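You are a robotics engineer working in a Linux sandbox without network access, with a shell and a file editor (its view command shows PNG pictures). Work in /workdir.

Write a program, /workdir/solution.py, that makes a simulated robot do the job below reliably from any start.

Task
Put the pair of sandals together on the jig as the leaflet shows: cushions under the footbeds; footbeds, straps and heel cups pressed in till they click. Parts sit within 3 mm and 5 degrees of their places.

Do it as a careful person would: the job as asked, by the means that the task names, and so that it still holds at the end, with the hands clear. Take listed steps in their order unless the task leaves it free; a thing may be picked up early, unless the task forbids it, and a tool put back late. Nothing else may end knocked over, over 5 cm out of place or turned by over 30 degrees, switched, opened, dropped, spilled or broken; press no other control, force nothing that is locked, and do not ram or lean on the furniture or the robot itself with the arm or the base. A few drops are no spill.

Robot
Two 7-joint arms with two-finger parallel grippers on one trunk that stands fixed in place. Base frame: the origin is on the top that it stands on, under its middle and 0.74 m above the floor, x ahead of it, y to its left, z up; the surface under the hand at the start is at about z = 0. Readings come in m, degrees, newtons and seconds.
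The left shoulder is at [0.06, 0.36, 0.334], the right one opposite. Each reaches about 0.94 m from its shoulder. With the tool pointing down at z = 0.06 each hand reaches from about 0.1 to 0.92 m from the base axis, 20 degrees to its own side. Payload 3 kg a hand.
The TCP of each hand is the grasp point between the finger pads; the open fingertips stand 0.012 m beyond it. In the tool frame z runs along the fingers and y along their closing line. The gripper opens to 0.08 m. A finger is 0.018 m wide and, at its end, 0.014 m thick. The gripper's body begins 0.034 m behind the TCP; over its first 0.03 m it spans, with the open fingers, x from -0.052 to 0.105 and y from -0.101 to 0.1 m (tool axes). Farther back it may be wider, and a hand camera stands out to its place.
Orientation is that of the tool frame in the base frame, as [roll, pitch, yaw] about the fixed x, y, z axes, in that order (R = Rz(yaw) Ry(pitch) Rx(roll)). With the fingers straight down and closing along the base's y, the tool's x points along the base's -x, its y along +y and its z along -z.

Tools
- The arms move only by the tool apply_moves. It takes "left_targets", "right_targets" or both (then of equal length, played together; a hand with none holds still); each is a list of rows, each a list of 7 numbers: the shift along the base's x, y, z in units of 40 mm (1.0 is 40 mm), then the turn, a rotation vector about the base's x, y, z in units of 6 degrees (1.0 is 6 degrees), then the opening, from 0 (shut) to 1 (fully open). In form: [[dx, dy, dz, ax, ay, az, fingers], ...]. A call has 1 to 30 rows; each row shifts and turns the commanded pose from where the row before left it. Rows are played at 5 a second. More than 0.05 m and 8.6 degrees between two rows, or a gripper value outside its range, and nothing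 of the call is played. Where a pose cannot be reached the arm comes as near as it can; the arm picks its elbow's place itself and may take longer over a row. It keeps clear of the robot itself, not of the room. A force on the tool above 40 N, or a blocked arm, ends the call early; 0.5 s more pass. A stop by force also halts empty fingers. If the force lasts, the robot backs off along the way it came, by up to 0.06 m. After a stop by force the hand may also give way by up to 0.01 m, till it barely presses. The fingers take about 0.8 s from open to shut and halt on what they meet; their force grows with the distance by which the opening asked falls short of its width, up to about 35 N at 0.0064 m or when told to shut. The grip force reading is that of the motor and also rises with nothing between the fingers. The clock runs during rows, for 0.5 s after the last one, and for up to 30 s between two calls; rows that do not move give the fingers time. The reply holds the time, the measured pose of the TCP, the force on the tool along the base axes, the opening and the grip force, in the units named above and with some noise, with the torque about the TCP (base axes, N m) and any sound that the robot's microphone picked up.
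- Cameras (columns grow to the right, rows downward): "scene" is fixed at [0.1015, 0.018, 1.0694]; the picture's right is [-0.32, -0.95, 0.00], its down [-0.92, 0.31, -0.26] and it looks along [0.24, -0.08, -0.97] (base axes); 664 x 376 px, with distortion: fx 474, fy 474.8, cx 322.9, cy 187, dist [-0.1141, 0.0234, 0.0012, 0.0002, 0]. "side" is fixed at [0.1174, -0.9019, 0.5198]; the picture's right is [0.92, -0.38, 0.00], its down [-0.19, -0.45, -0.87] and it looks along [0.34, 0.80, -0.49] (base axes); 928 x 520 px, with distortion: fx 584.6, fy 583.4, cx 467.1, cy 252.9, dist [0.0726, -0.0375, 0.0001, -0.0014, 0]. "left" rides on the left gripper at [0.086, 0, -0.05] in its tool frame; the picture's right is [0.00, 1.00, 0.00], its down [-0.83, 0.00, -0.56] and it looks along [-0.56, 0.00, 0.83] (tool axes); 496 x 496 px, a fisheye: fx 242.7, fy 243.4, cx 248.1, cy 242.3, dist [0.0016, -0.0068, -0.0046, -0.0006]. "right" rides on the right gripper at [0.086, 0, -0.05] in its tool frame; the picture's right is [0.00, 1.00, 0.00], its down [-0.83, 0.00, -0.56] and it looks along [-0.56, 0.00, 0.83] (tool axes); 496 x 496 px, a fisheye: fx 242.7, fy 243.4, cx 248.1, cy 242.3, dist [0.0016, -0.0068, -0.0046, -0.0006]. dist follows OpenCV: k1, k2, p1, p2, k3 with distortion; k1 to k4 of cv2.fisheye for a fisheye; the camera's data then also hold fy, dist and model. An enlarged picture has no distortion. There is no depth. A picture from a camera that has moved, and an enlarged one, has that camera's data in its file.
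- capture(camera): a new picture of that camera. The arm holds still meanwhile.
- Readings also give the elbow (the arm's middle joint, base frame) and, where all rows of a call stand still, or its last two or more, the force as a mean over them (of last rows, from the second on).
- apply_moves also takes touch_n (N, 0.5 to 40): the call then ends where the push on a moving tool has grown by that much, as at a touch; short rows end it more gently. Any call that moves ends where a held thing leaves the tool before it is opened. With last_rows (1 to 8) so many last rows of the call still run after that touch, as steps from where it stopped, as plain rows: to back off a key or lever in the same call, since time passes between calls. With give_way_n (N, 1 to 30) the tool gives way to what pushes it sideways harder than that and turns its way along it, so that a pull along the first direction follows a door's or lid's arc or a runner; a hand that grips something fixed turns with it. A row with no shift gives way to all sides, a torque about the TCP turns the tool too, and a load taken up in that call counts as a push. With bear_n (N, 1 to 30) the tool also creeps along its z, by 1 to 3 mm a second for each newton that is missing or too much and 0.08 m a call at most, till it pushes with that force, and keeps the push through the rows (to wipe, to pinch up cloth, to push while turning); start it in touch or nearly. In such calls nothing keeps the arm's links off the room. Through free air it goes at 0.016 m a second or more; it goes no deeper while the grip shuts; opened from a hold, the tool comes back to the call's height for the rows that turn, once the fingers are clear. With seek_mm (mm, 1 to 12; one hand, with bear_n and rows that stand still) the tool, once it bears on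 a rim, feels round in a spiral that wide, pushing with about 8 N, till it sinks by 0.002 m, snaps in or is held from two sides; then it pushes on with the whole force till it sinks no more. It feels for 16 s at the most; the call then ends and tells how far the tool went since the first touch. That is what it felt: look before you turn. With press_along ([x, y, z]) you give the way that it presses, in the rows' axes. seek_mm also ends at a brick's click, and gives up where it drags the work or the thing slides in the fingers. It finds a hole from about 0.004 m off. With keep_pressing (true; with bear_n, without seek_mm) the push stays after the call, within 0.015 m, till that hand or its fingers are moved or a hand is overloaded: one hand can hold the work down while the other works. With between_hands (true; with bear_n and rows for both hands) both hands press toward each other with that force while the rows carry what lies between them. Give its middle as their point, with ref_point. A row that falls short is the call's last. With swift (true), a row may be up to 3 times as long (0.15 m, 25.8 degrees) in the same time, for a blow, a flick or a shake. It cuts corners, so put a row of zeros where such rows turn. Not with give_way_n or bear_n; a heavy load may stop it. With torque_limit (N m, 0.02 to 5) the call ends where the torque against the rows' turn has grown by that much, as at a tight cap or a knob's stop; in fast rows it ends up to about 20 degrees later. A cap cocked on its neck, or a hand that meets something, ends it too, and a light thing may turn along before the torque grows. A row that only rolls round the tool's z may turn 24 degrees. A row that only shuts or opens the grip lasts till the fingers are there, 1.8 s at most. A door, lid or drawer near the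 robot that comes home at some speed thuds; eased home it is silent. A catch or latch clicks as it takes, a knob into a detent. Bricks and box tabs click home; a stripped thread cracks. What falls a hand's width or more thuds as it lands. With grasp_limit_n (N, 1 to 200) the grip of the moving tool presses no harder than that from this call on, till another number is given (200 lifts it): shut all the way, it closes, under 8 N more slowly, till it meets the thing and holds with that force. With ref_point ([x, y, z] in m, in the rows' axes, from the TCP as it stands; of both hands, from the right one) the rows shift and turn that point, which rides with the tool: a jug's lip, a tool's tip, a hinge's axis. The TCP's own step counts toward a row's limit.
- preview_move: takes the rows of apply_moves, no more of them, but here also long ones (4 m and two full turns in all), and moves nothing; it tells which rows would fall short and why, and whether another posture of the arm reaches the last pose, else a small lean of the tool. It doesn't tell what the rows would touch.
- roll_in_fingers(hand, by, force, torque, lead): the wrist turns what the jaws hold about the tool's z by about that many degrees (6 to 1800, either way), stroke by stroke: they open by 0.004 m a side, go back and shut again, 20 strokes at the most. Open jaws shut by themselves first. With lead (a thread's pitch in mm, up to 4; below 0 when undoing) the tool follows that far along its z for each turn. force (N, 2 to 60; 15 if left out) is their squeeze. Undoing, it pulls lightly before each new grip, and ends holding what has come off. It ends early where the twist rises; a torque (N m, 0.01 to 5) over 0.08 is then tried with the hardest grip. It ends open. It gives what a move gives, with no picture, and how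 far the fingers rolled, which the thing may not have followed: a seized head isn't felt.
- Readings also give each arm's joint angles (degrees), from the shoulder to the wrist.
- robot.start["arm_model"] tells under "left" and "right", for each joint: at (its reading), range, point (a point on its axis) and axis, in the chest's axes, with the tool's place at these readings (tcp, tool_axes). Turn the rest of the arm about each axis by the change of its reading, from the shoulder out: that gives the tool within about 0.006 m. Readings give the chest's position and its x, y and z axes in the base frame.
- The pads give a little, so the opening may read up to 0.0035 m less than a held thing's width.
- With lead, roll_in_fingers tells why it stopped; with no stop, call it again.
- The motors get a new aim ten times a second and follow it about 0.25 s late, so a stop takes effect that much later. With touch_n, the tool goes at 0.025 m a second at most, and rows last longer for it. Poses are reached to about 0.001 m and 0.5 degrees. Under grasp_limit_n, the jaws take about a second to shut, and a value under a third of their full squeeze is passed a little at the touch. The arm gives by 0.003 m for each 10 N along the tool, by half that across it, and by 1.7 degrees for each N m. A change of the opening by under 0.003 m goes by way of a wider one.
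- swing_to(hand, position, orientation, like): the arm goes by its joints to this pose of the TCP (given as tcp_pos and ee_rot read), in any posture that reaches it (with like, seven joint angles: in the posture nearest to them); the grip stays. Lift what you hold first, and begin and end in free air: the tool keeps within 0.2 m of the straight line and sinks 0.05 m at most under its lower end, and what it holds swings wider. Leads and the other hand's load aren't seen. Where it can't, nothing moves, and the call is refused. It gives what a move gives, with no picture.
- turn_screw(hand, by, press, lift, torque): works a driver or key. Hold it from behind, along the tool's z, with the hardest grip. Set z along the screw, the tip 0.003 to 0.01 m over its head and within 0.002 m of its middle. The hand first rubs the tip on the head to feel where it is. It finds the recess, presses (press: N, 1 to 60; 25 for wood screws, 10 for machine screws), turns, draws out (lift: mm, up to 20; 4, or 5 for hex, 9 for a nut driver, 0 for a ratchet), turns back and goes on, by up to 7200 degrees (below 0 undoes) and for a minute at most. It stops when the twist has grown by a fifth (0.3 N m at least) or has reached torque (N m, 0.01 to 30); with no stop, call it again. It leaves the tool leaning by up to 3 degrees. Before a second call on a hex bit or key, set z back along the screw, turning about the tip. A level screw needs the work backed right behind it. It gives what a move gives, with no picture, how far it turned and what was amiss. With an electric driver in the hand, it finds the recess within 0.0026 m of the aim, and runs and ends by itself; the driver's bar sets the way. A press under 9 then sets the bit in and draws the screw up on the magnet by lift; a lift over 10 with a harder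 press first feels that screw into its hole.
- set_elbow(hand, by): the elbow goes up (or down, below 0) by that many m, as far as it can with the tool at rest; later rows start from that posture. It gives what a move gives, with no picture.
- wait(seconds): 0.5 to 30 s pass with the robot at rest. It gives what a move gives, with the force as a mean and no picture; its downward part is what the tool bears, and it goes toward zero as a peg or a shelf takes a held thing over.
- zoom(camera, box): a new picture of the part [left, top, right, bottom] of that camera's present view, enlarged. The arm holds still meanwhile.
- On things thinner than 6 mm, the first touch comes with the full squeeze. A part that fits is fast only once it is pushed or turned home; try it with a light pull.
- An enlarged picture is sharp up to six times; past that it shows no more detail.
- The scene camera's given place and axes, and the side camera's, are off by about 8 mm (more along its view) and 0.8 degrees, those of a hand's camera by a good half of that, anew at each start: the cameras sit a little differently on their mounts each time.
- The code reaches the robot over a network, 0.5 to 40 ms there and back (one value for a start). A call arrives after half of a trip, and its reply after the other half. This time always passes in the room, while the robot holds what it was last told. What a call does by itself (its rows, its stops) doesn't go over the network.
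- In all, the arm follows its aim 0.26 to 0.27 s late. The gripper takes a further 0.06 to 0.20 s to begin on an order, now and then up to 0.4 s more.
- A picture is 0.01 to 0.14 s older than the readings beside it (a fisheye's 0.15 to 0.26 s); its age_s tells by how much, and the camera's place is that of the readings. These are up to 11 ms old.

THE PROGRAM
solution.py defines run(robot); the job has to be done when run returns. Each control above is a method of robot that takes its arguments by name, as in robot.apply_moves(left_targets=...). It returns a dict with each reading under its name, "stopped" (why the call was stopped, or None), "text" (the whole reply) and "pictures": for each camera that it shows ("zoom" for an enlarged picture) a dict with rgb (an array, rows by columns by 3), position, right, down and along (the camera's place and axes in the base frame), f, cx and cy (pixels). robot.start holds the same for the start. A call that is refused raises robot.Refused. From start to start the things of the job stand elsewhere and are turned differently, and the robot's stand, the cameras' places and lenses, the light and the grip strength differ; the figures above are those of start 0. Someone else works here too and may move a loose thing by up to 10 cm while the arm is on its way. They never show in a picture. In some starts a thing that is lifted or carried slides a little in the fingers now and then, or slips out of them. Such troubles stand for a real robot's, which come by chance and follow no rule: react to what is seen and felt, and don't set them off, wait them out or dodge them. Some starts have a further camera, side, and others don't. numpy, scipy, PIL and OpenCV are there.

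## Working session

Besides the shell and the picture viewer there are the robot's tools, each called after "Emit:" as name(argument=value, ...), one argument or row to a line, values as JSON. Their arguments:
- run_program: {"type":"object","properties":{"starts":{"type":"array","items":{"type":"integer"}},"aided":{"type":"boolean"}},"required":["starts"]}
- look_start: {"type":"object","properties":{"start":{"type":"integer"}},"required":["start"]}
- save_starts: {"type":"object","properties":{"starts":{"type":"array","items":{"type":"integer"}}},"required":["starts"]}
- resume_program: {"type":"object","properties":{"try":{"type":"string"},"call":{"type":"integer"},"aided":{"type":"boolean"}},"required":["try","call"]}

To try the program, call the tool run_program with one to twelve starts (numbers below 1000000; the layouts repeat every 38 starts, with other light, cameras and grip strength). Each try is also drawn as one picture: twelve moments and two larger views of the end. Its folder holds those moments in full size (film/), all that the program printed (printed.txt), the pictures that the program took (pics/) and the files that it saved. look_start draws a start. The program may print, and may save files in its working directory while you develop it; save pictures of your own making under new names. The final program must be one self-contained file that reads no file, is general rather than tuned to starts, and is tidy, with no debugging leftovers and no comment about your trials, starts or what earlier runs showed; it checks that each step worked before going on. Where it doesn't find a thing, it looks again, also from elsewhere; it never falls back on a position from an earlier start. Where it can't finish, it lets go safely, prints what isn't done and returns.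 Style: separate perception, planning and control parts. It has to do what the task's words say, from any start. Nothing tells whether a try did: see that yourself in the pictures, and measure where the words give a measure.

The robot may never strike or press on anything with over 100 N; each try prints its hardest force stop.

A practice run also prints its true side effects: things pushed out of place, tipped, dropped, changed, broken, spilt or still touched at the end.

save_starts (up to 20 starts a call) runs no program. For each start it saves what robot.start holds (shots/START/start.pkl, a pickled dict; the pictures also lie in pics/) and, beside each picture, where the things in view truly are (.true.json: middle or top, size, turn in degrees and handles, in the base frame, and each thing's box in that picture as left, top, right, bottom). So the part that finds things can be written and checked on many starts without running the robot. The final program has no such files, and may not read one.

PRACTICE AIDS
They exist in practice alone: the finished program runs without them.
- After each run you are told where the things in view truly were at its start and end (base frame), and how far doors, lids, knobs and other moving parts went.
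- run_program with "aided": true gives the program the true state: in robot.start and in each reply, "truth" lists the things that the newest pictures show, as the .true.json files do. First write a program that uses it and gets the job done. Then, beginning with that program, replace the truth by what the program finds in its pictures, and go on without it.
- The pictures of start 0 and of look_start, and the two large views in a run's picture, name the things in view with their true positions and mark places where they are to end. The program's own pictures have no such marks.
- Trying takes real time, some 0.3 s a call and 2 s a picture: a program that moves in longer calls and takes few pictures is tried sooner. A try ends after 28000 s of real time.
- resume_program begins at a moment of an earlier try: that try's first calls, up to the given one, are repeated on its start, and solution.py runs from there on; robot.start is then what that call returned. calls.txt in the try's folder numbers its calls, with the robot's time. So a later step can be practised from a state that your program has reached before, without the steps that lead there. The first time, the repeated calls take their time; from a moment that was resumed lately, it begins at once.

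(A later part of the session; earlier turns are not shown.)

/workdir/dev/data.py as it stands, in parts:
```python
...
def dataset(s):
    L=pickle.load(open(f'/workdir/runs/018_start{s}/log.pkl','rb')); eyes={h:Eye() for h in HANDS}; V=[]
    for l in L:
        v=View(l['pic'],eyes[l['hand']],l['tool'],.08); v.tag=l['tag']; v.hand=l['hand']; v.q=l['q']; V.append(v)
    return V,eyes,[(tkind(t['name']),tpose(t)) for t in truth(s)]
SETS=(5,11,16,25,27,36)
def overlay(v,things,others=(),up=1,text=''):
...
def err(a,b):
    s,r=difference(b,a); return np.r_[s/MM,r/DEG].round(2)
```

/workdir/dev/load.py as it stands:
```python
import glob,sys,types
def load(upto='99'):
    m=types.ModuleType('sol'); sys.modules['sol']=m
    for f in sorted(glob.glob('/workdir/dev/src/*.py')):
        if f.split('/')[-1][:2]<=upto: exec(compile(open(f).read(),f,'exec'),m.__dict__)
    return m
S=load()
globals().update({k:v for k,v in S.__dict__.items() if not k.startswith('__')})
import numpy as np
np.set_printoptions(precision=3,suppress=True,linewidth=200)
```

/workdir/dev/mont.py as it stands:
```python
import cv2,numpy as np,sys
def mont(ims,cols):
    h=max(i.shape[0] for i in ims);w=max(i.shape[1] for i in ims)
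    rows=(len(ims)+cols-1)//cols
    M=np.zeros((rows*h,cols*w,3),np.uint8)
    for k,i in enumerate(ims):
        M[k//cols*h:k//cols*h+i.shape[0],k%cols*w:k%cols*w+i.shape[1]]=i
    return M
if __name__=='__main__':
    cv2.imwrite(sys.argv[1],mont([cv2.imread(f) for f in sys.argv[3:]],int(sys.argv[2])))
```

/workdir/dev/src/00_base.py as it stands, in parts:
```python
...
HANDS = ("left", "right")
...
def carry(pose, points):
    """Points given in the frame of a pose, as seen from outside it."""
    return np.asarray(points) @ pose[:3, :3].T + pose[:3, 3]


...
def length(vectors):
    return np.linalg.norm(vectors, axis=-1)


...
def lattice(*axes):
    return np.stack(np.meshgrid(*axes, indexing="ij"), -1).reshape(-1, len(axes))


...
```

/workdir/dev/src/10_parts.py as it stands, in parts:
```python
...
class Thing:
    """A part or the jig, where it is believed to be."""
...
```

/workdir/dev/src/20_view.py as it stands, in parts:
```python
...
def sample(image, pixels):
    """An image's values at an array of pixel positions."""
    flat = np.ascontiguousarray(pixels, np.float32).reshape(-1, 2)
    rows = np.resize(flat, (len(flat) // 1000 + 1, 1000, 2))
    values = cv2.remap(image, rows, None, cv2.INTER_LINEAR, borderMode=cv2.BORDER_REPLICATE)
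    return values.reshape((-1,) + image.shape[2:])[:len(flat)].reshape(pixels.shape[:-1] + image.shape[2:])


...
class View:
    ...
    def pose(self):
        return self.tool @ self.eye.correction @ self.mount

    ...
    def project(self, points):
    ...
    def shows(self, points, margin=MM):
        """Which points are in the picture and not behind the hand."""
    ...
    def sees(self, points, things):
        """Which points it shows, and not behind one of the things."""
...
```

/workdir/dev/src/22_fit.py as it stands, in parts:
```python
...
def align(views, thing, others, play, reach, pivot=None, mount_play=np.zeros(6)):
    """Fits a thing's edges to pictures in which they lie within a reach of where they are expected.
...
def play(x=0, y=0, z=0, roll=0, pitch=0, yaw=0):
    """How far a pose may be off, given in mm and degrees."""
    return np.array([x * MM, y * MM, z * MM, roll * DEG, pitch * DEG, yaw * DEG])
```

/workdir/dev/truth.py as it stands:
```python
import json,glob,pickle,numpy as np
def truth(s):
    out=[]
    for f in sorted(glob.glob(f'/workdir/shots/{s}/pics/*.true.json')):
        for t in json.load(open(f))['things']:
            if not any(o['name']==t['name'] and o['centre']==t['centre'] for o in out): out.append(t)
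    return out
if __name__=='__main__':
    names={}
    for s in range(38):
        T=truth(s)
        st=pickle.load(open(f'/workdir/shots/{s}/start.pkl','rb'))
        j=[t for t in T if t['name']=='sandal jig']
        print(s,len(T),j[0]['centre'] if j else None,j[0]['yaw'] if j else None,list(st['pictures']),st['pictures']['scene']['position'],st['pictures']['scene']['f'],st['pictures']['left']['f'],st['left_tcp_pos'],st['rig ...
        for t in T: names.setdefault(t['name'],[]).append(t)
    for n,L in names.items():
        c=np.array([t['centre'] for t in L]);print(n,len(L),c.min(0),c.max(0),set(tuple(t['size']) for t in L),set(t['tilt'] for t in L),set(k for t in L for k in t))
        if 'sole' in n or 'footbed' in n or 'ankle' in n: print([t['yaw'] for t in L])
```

View /workdir/pics/m1.png

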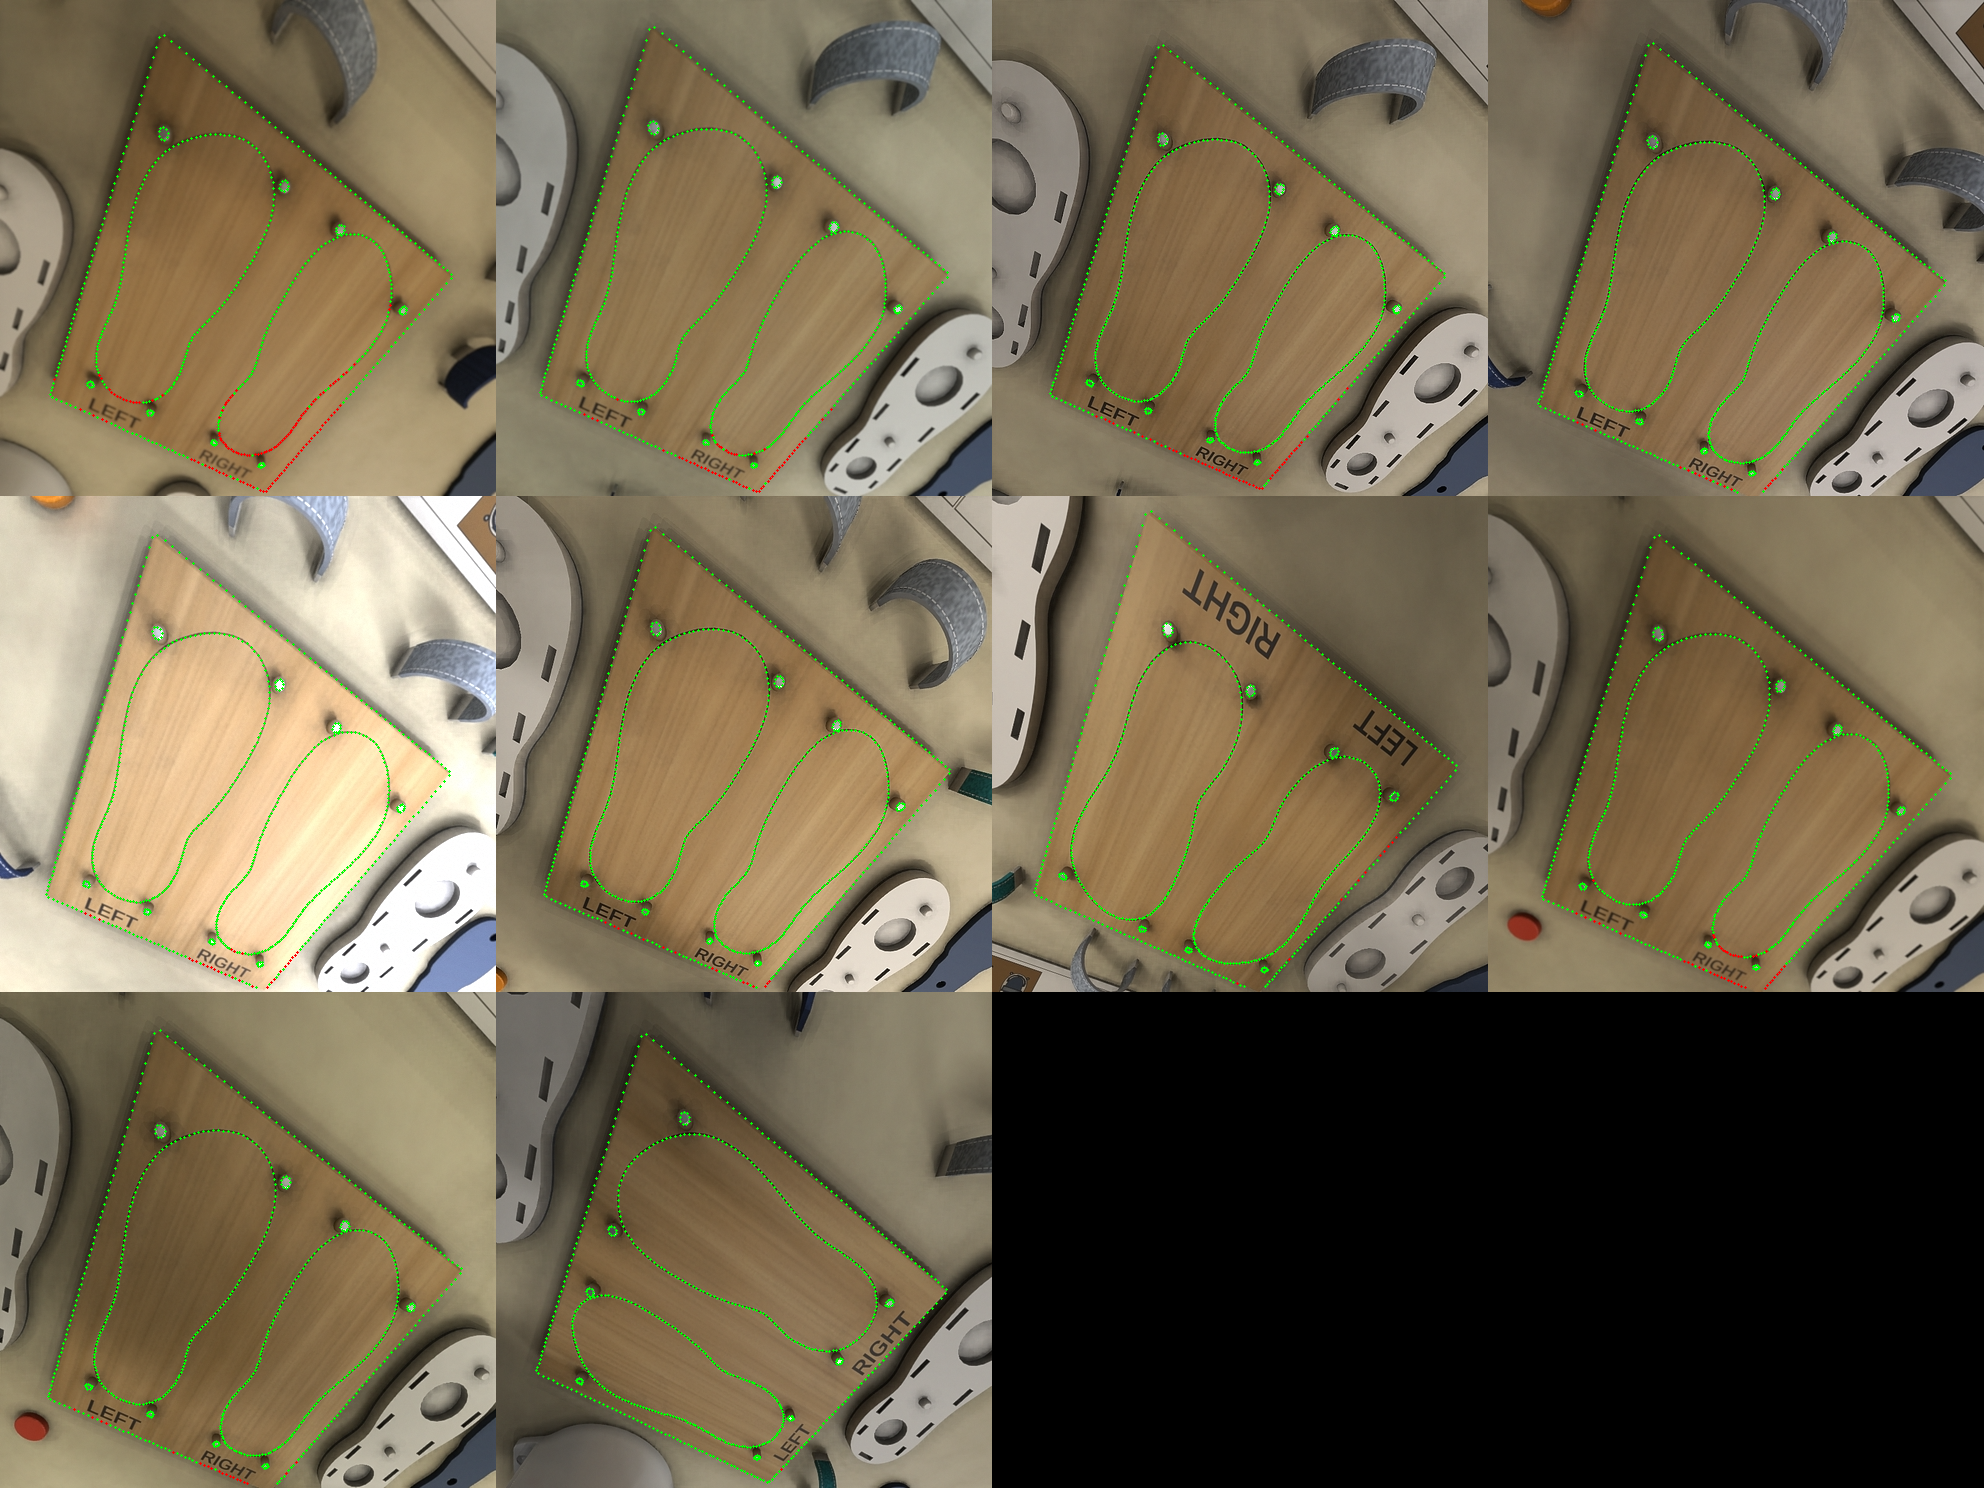

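```bash
cd /workdir/dev; cat >> data.py <<'E'
def calibrated(s):
    V,eyes,T=dataset(s); cal=pickle.load(open('/workdir/dev/cal18.pkl','rb'))
    for h in HANDS: eyes[h].correction=cal.get((s,h),np.eye(4))
    jig=Thing(*T[0])
    if s==36: align([v for v in V if v.hand=='right' and v.tag.startswith('tile') and v.shows(jig.sparse_skin).mean()>.3],jig,[],play(.3,.3,.3,0,0,.5),.014,mount_play=play(6,6,6,.7,.7,.7))
    return V,eyes,[Thing(*t) for t in T]
E
python - <<'E'
from data import *
from mont import mont
import time
ims=[];st={};fits={}
for s in SETS:
    V,eyes,T=calibrated(s)
    for h in HANDS:
        fs=[v for v in V if v.hand==h and v.tag.startswith('fish') and v.tag.endswith(' 0')]
        if not fs: continue
        out=[]
        for v in fs:
            P=lattice(np.arange(.05,.65,.01),v.pose[1,3]+np.arange(-.3,.3,.01),[0]); uv=v.project(P[v.shows(P)])
            c=sample(v.colours,uv); c=c[(sample(v.rgb,uv).max(1)<245)&(c[:,2]>np.percentile(c[:,2],25))][:,:2]
            m=np.array(TABLE.mean[:2])
            for w in (.08,.06,.04,.03,.03,.02,.02,.02): k=np.exp(-.5*(length(c-m)/w)**2); m=k@c/k.sum()
            out.append(m)
        print(s,h,np.array(out).ravel()); eyes[h].cast=np.median(out,0)-TABLE.mean[:2]
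    for t in T:
        if t.pose[2,3]<-.005: continue
        o=[x for x in T if x is not t]
        vs=[v for v in V if not v.tag.startswith('fish') and v.sees(t.sparse_skin,o).mean()>.9]
        for v in vs:
            t0=time.time(); m=align([v],t,o,play(5,5,.3,0,0,5*(t.kind.turns<3)),.004)
            core=carry(m.pose,t.kind.shape.core); c=sample(v.true_colours,v.project(core))
            if m.edges>.4: st.setdefault(t.kind.name.replace('left ','').replace('right ',''),[]).append((s,v.hand,np.percentile(c,[15,50,85],axis=0)))
            fits.setdefault(t.kind.name,[]).append(np.r_[err(m.pose,t.pose)[[0,1,5]],m[1:],time.time()-t0])
            if v is vs[0] and s in(5,16):
                uv=v.project(carry(m.pose,t.kind.shape.skin)); a=np.maximum(uv.min(0)-8,0).astype(int); b=(uv.max(0)+8).astype(int); up=max(1,int(330/(b-a).max()))
                im=overlay(v,[Thing(t.kind,m.pose)],o,up)[a[1]*up:b[1]*up,a[0]*up:b[0]*up]
                k=min(1,310/max(im.shape)); ims.append(cv2.resize(im,None,fx=k,fy=k,interpolation=cv2.INTER_AREA))
for k,L in st.items():
    A=np.array([l[2] for l in L]); print(k,len(A),'med',np.median(A[:,1],0),'min',A[:,1].min(0),'max',A[:,1].max(0),'p15',np.median(A[:,0],0),'p85',np.median(A[:,2],0))
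for k,L in fits.items():
    A=np.array(L); print(k,np.median(np.abs(A),0),np.abs(A[:,:3]).max(0),np.sort(A[:,3])[:4])
cv2.imwrite('/workdir/pics/m1.png',mont(ims,6))
E
```

```text
5 right [ 0.103 -0.26   0.105 -0.262  0.104 -0.259  0.111 -0.265  0.114 -0.266  0.114 -0.266]
11 left [ 0.043 -0.178  0.043 -0.177]
11 right [ 0.075 -0.174  0.076 -0.176  0.08  -0.183  0.086 -0.192]
16 left [ 0.08  -0.169]
16 right [ 0.036 -0.094  0.182 -0.275  0.038 -0.099  0.039 -0.099]
25 left [ 0.087 -0.207]
25 right [ 0.08  -0.191  0.08  -0.191  0.087 -0.201  0.09  -0.204]
27 left [ 0.093 -0.23   0.096 -0.234]
27 right [ 0.063 -0.225  0.065 -0.23   0.067 -0.232]
36 right [ 0.037 -0.159  0.037 -0.16   0.038 -0.163  0.042 -0.17   0.044 -0.172]
jig 40 med [ 0.218 -0.392 -0.094] min [ 0.195 -0.416 -0.202] max [ 0.227 -0.324 -0.047] p15 [ 0.188 -0.421 -0.278] p85 [ 0.232 -0.353  0.056]
heel cushion 34 med [ 0.852 -0.307 -0.644] min [ 0.578 -0.353 -1.024] max [ 0.911 -0.225 -0.45 ] p15 [ 0.672 -0.347 -0.936] p85 [ 0.888 -0.28  -0.578]
ball cushion 31 med [ 0.458 -0.888 -0.357] min [ 0.232 -1.018 -0.54 ] max [ 0.478 -0.65  -0.205] p15 [ 0.418 -0.93  -0.709] p85 [ 0.472 -0.753 -0.284]
sole 27 med [ 0.043 -0.101  0.208] min [ 0.004 -0.132  0.056] max [ 0.048 -0.034  0.415] p15 [ 0.038 -0.152 -0.468] p85 [ 0.068 -0.095  0.255]
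footbed 24 med [-0.089  0.134 -0.69 ] min [-0.105  0.116 -0.784] max [-0.071  0.152 -0.593] p15 [-0.101  0.119 -0.763] p85 [-0.076  0.145 -0.653]
toe strap 26 med [-0.107  0.226 -0.937] min [-0.139  0.126 -1.087] max [-0.042  0.285 -0.763] p15 [-0.155  0.088 -1.143] p85 [-0.036  0.302 -0.542]
instep strap 23 med [-0.637 -0.029 -0.618] min [-0.71  -0.04  -0.787] max [-0.488  0.001 -0.461] p15 [-0.776 -0.069 -1.008] p85 [-0.364 -0.014 -0.419]
ankle strap 42 med [-0.01  -0.033 -0.326] min [-0.056 -0.064 -0.545] max [ 0.012  0.037 -0.151] p15 [-0.024 -0.072 -0.665] p85 [ 0.007 -0.014 -0.069]
heel cup 14 med [-0.112  0.244 -1.096] min [-0.147  0.179 -1.63 ] max [-0.066  0.319 -0.878] p15 [-0.142  0.187 -1.551] p85 [-0.074  0.287 -0.907]
jig [0.29  0.31  0.05  0.822 0.929 1.    0.047] [1.02 1.54 0.67] [0.583 0.592 0.594 0.615]
heel cushion [0.455 0.355 0.    0.737 0.848 1.    0.017] [3.67 3.44 0.  ] [0.543 0.613 0.629 0.639]
ball cushion [0.4   0.54  0.    0.747 0.907 1.    0.017] [3.36 2.18 0.  ] [0.616 0.671 0.683 0.692]
right sole [0.44  0.26  0.13  0.864 0.717 1.    0.039] [1.06 0.86 0.82] [0.651 0.68  0.71  0.767]
left footbed [0.24  0.16  0.07  0.797 0.955 1.    0.024] [1.   2.06 0.45] [0.71  0.758 0.764 0.782]
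toe strap [0.645 0.61  0.29  0.759 0.739 1.    0.022] [2.41 2.67 1.19] [0.668 0.672 0.672 0.684]
instep strap [0.81  0.56  0.32  0.817 0.933 1.    0.022] [2.02 2.17 1.09] [0.651 0.661 0.672 0.751]
ankle strap [0.5   0.395 0.185 0.705 0.858 1.    0.022] [1.98 2.15 0.82] [0.507 0.551 0.589 0.597]
heel cup [0.74  0.52  0.395 0.715 0.889 1.    0.022] [2.05 1.31 1.62] [0.535 0.588 0.626 0.652]
right footbed [0.3   0.41  0.3   0.853 0.929 1.    0.025] [1.38 1.48 0.47] [0.735 0.802 0.807 0.814]
left sole [0.52  1.335 0.225 0.862 0.685 0.984 0.033] [2.14 2.11 0.61] [0.77  0.779 0.809 0.816]
```

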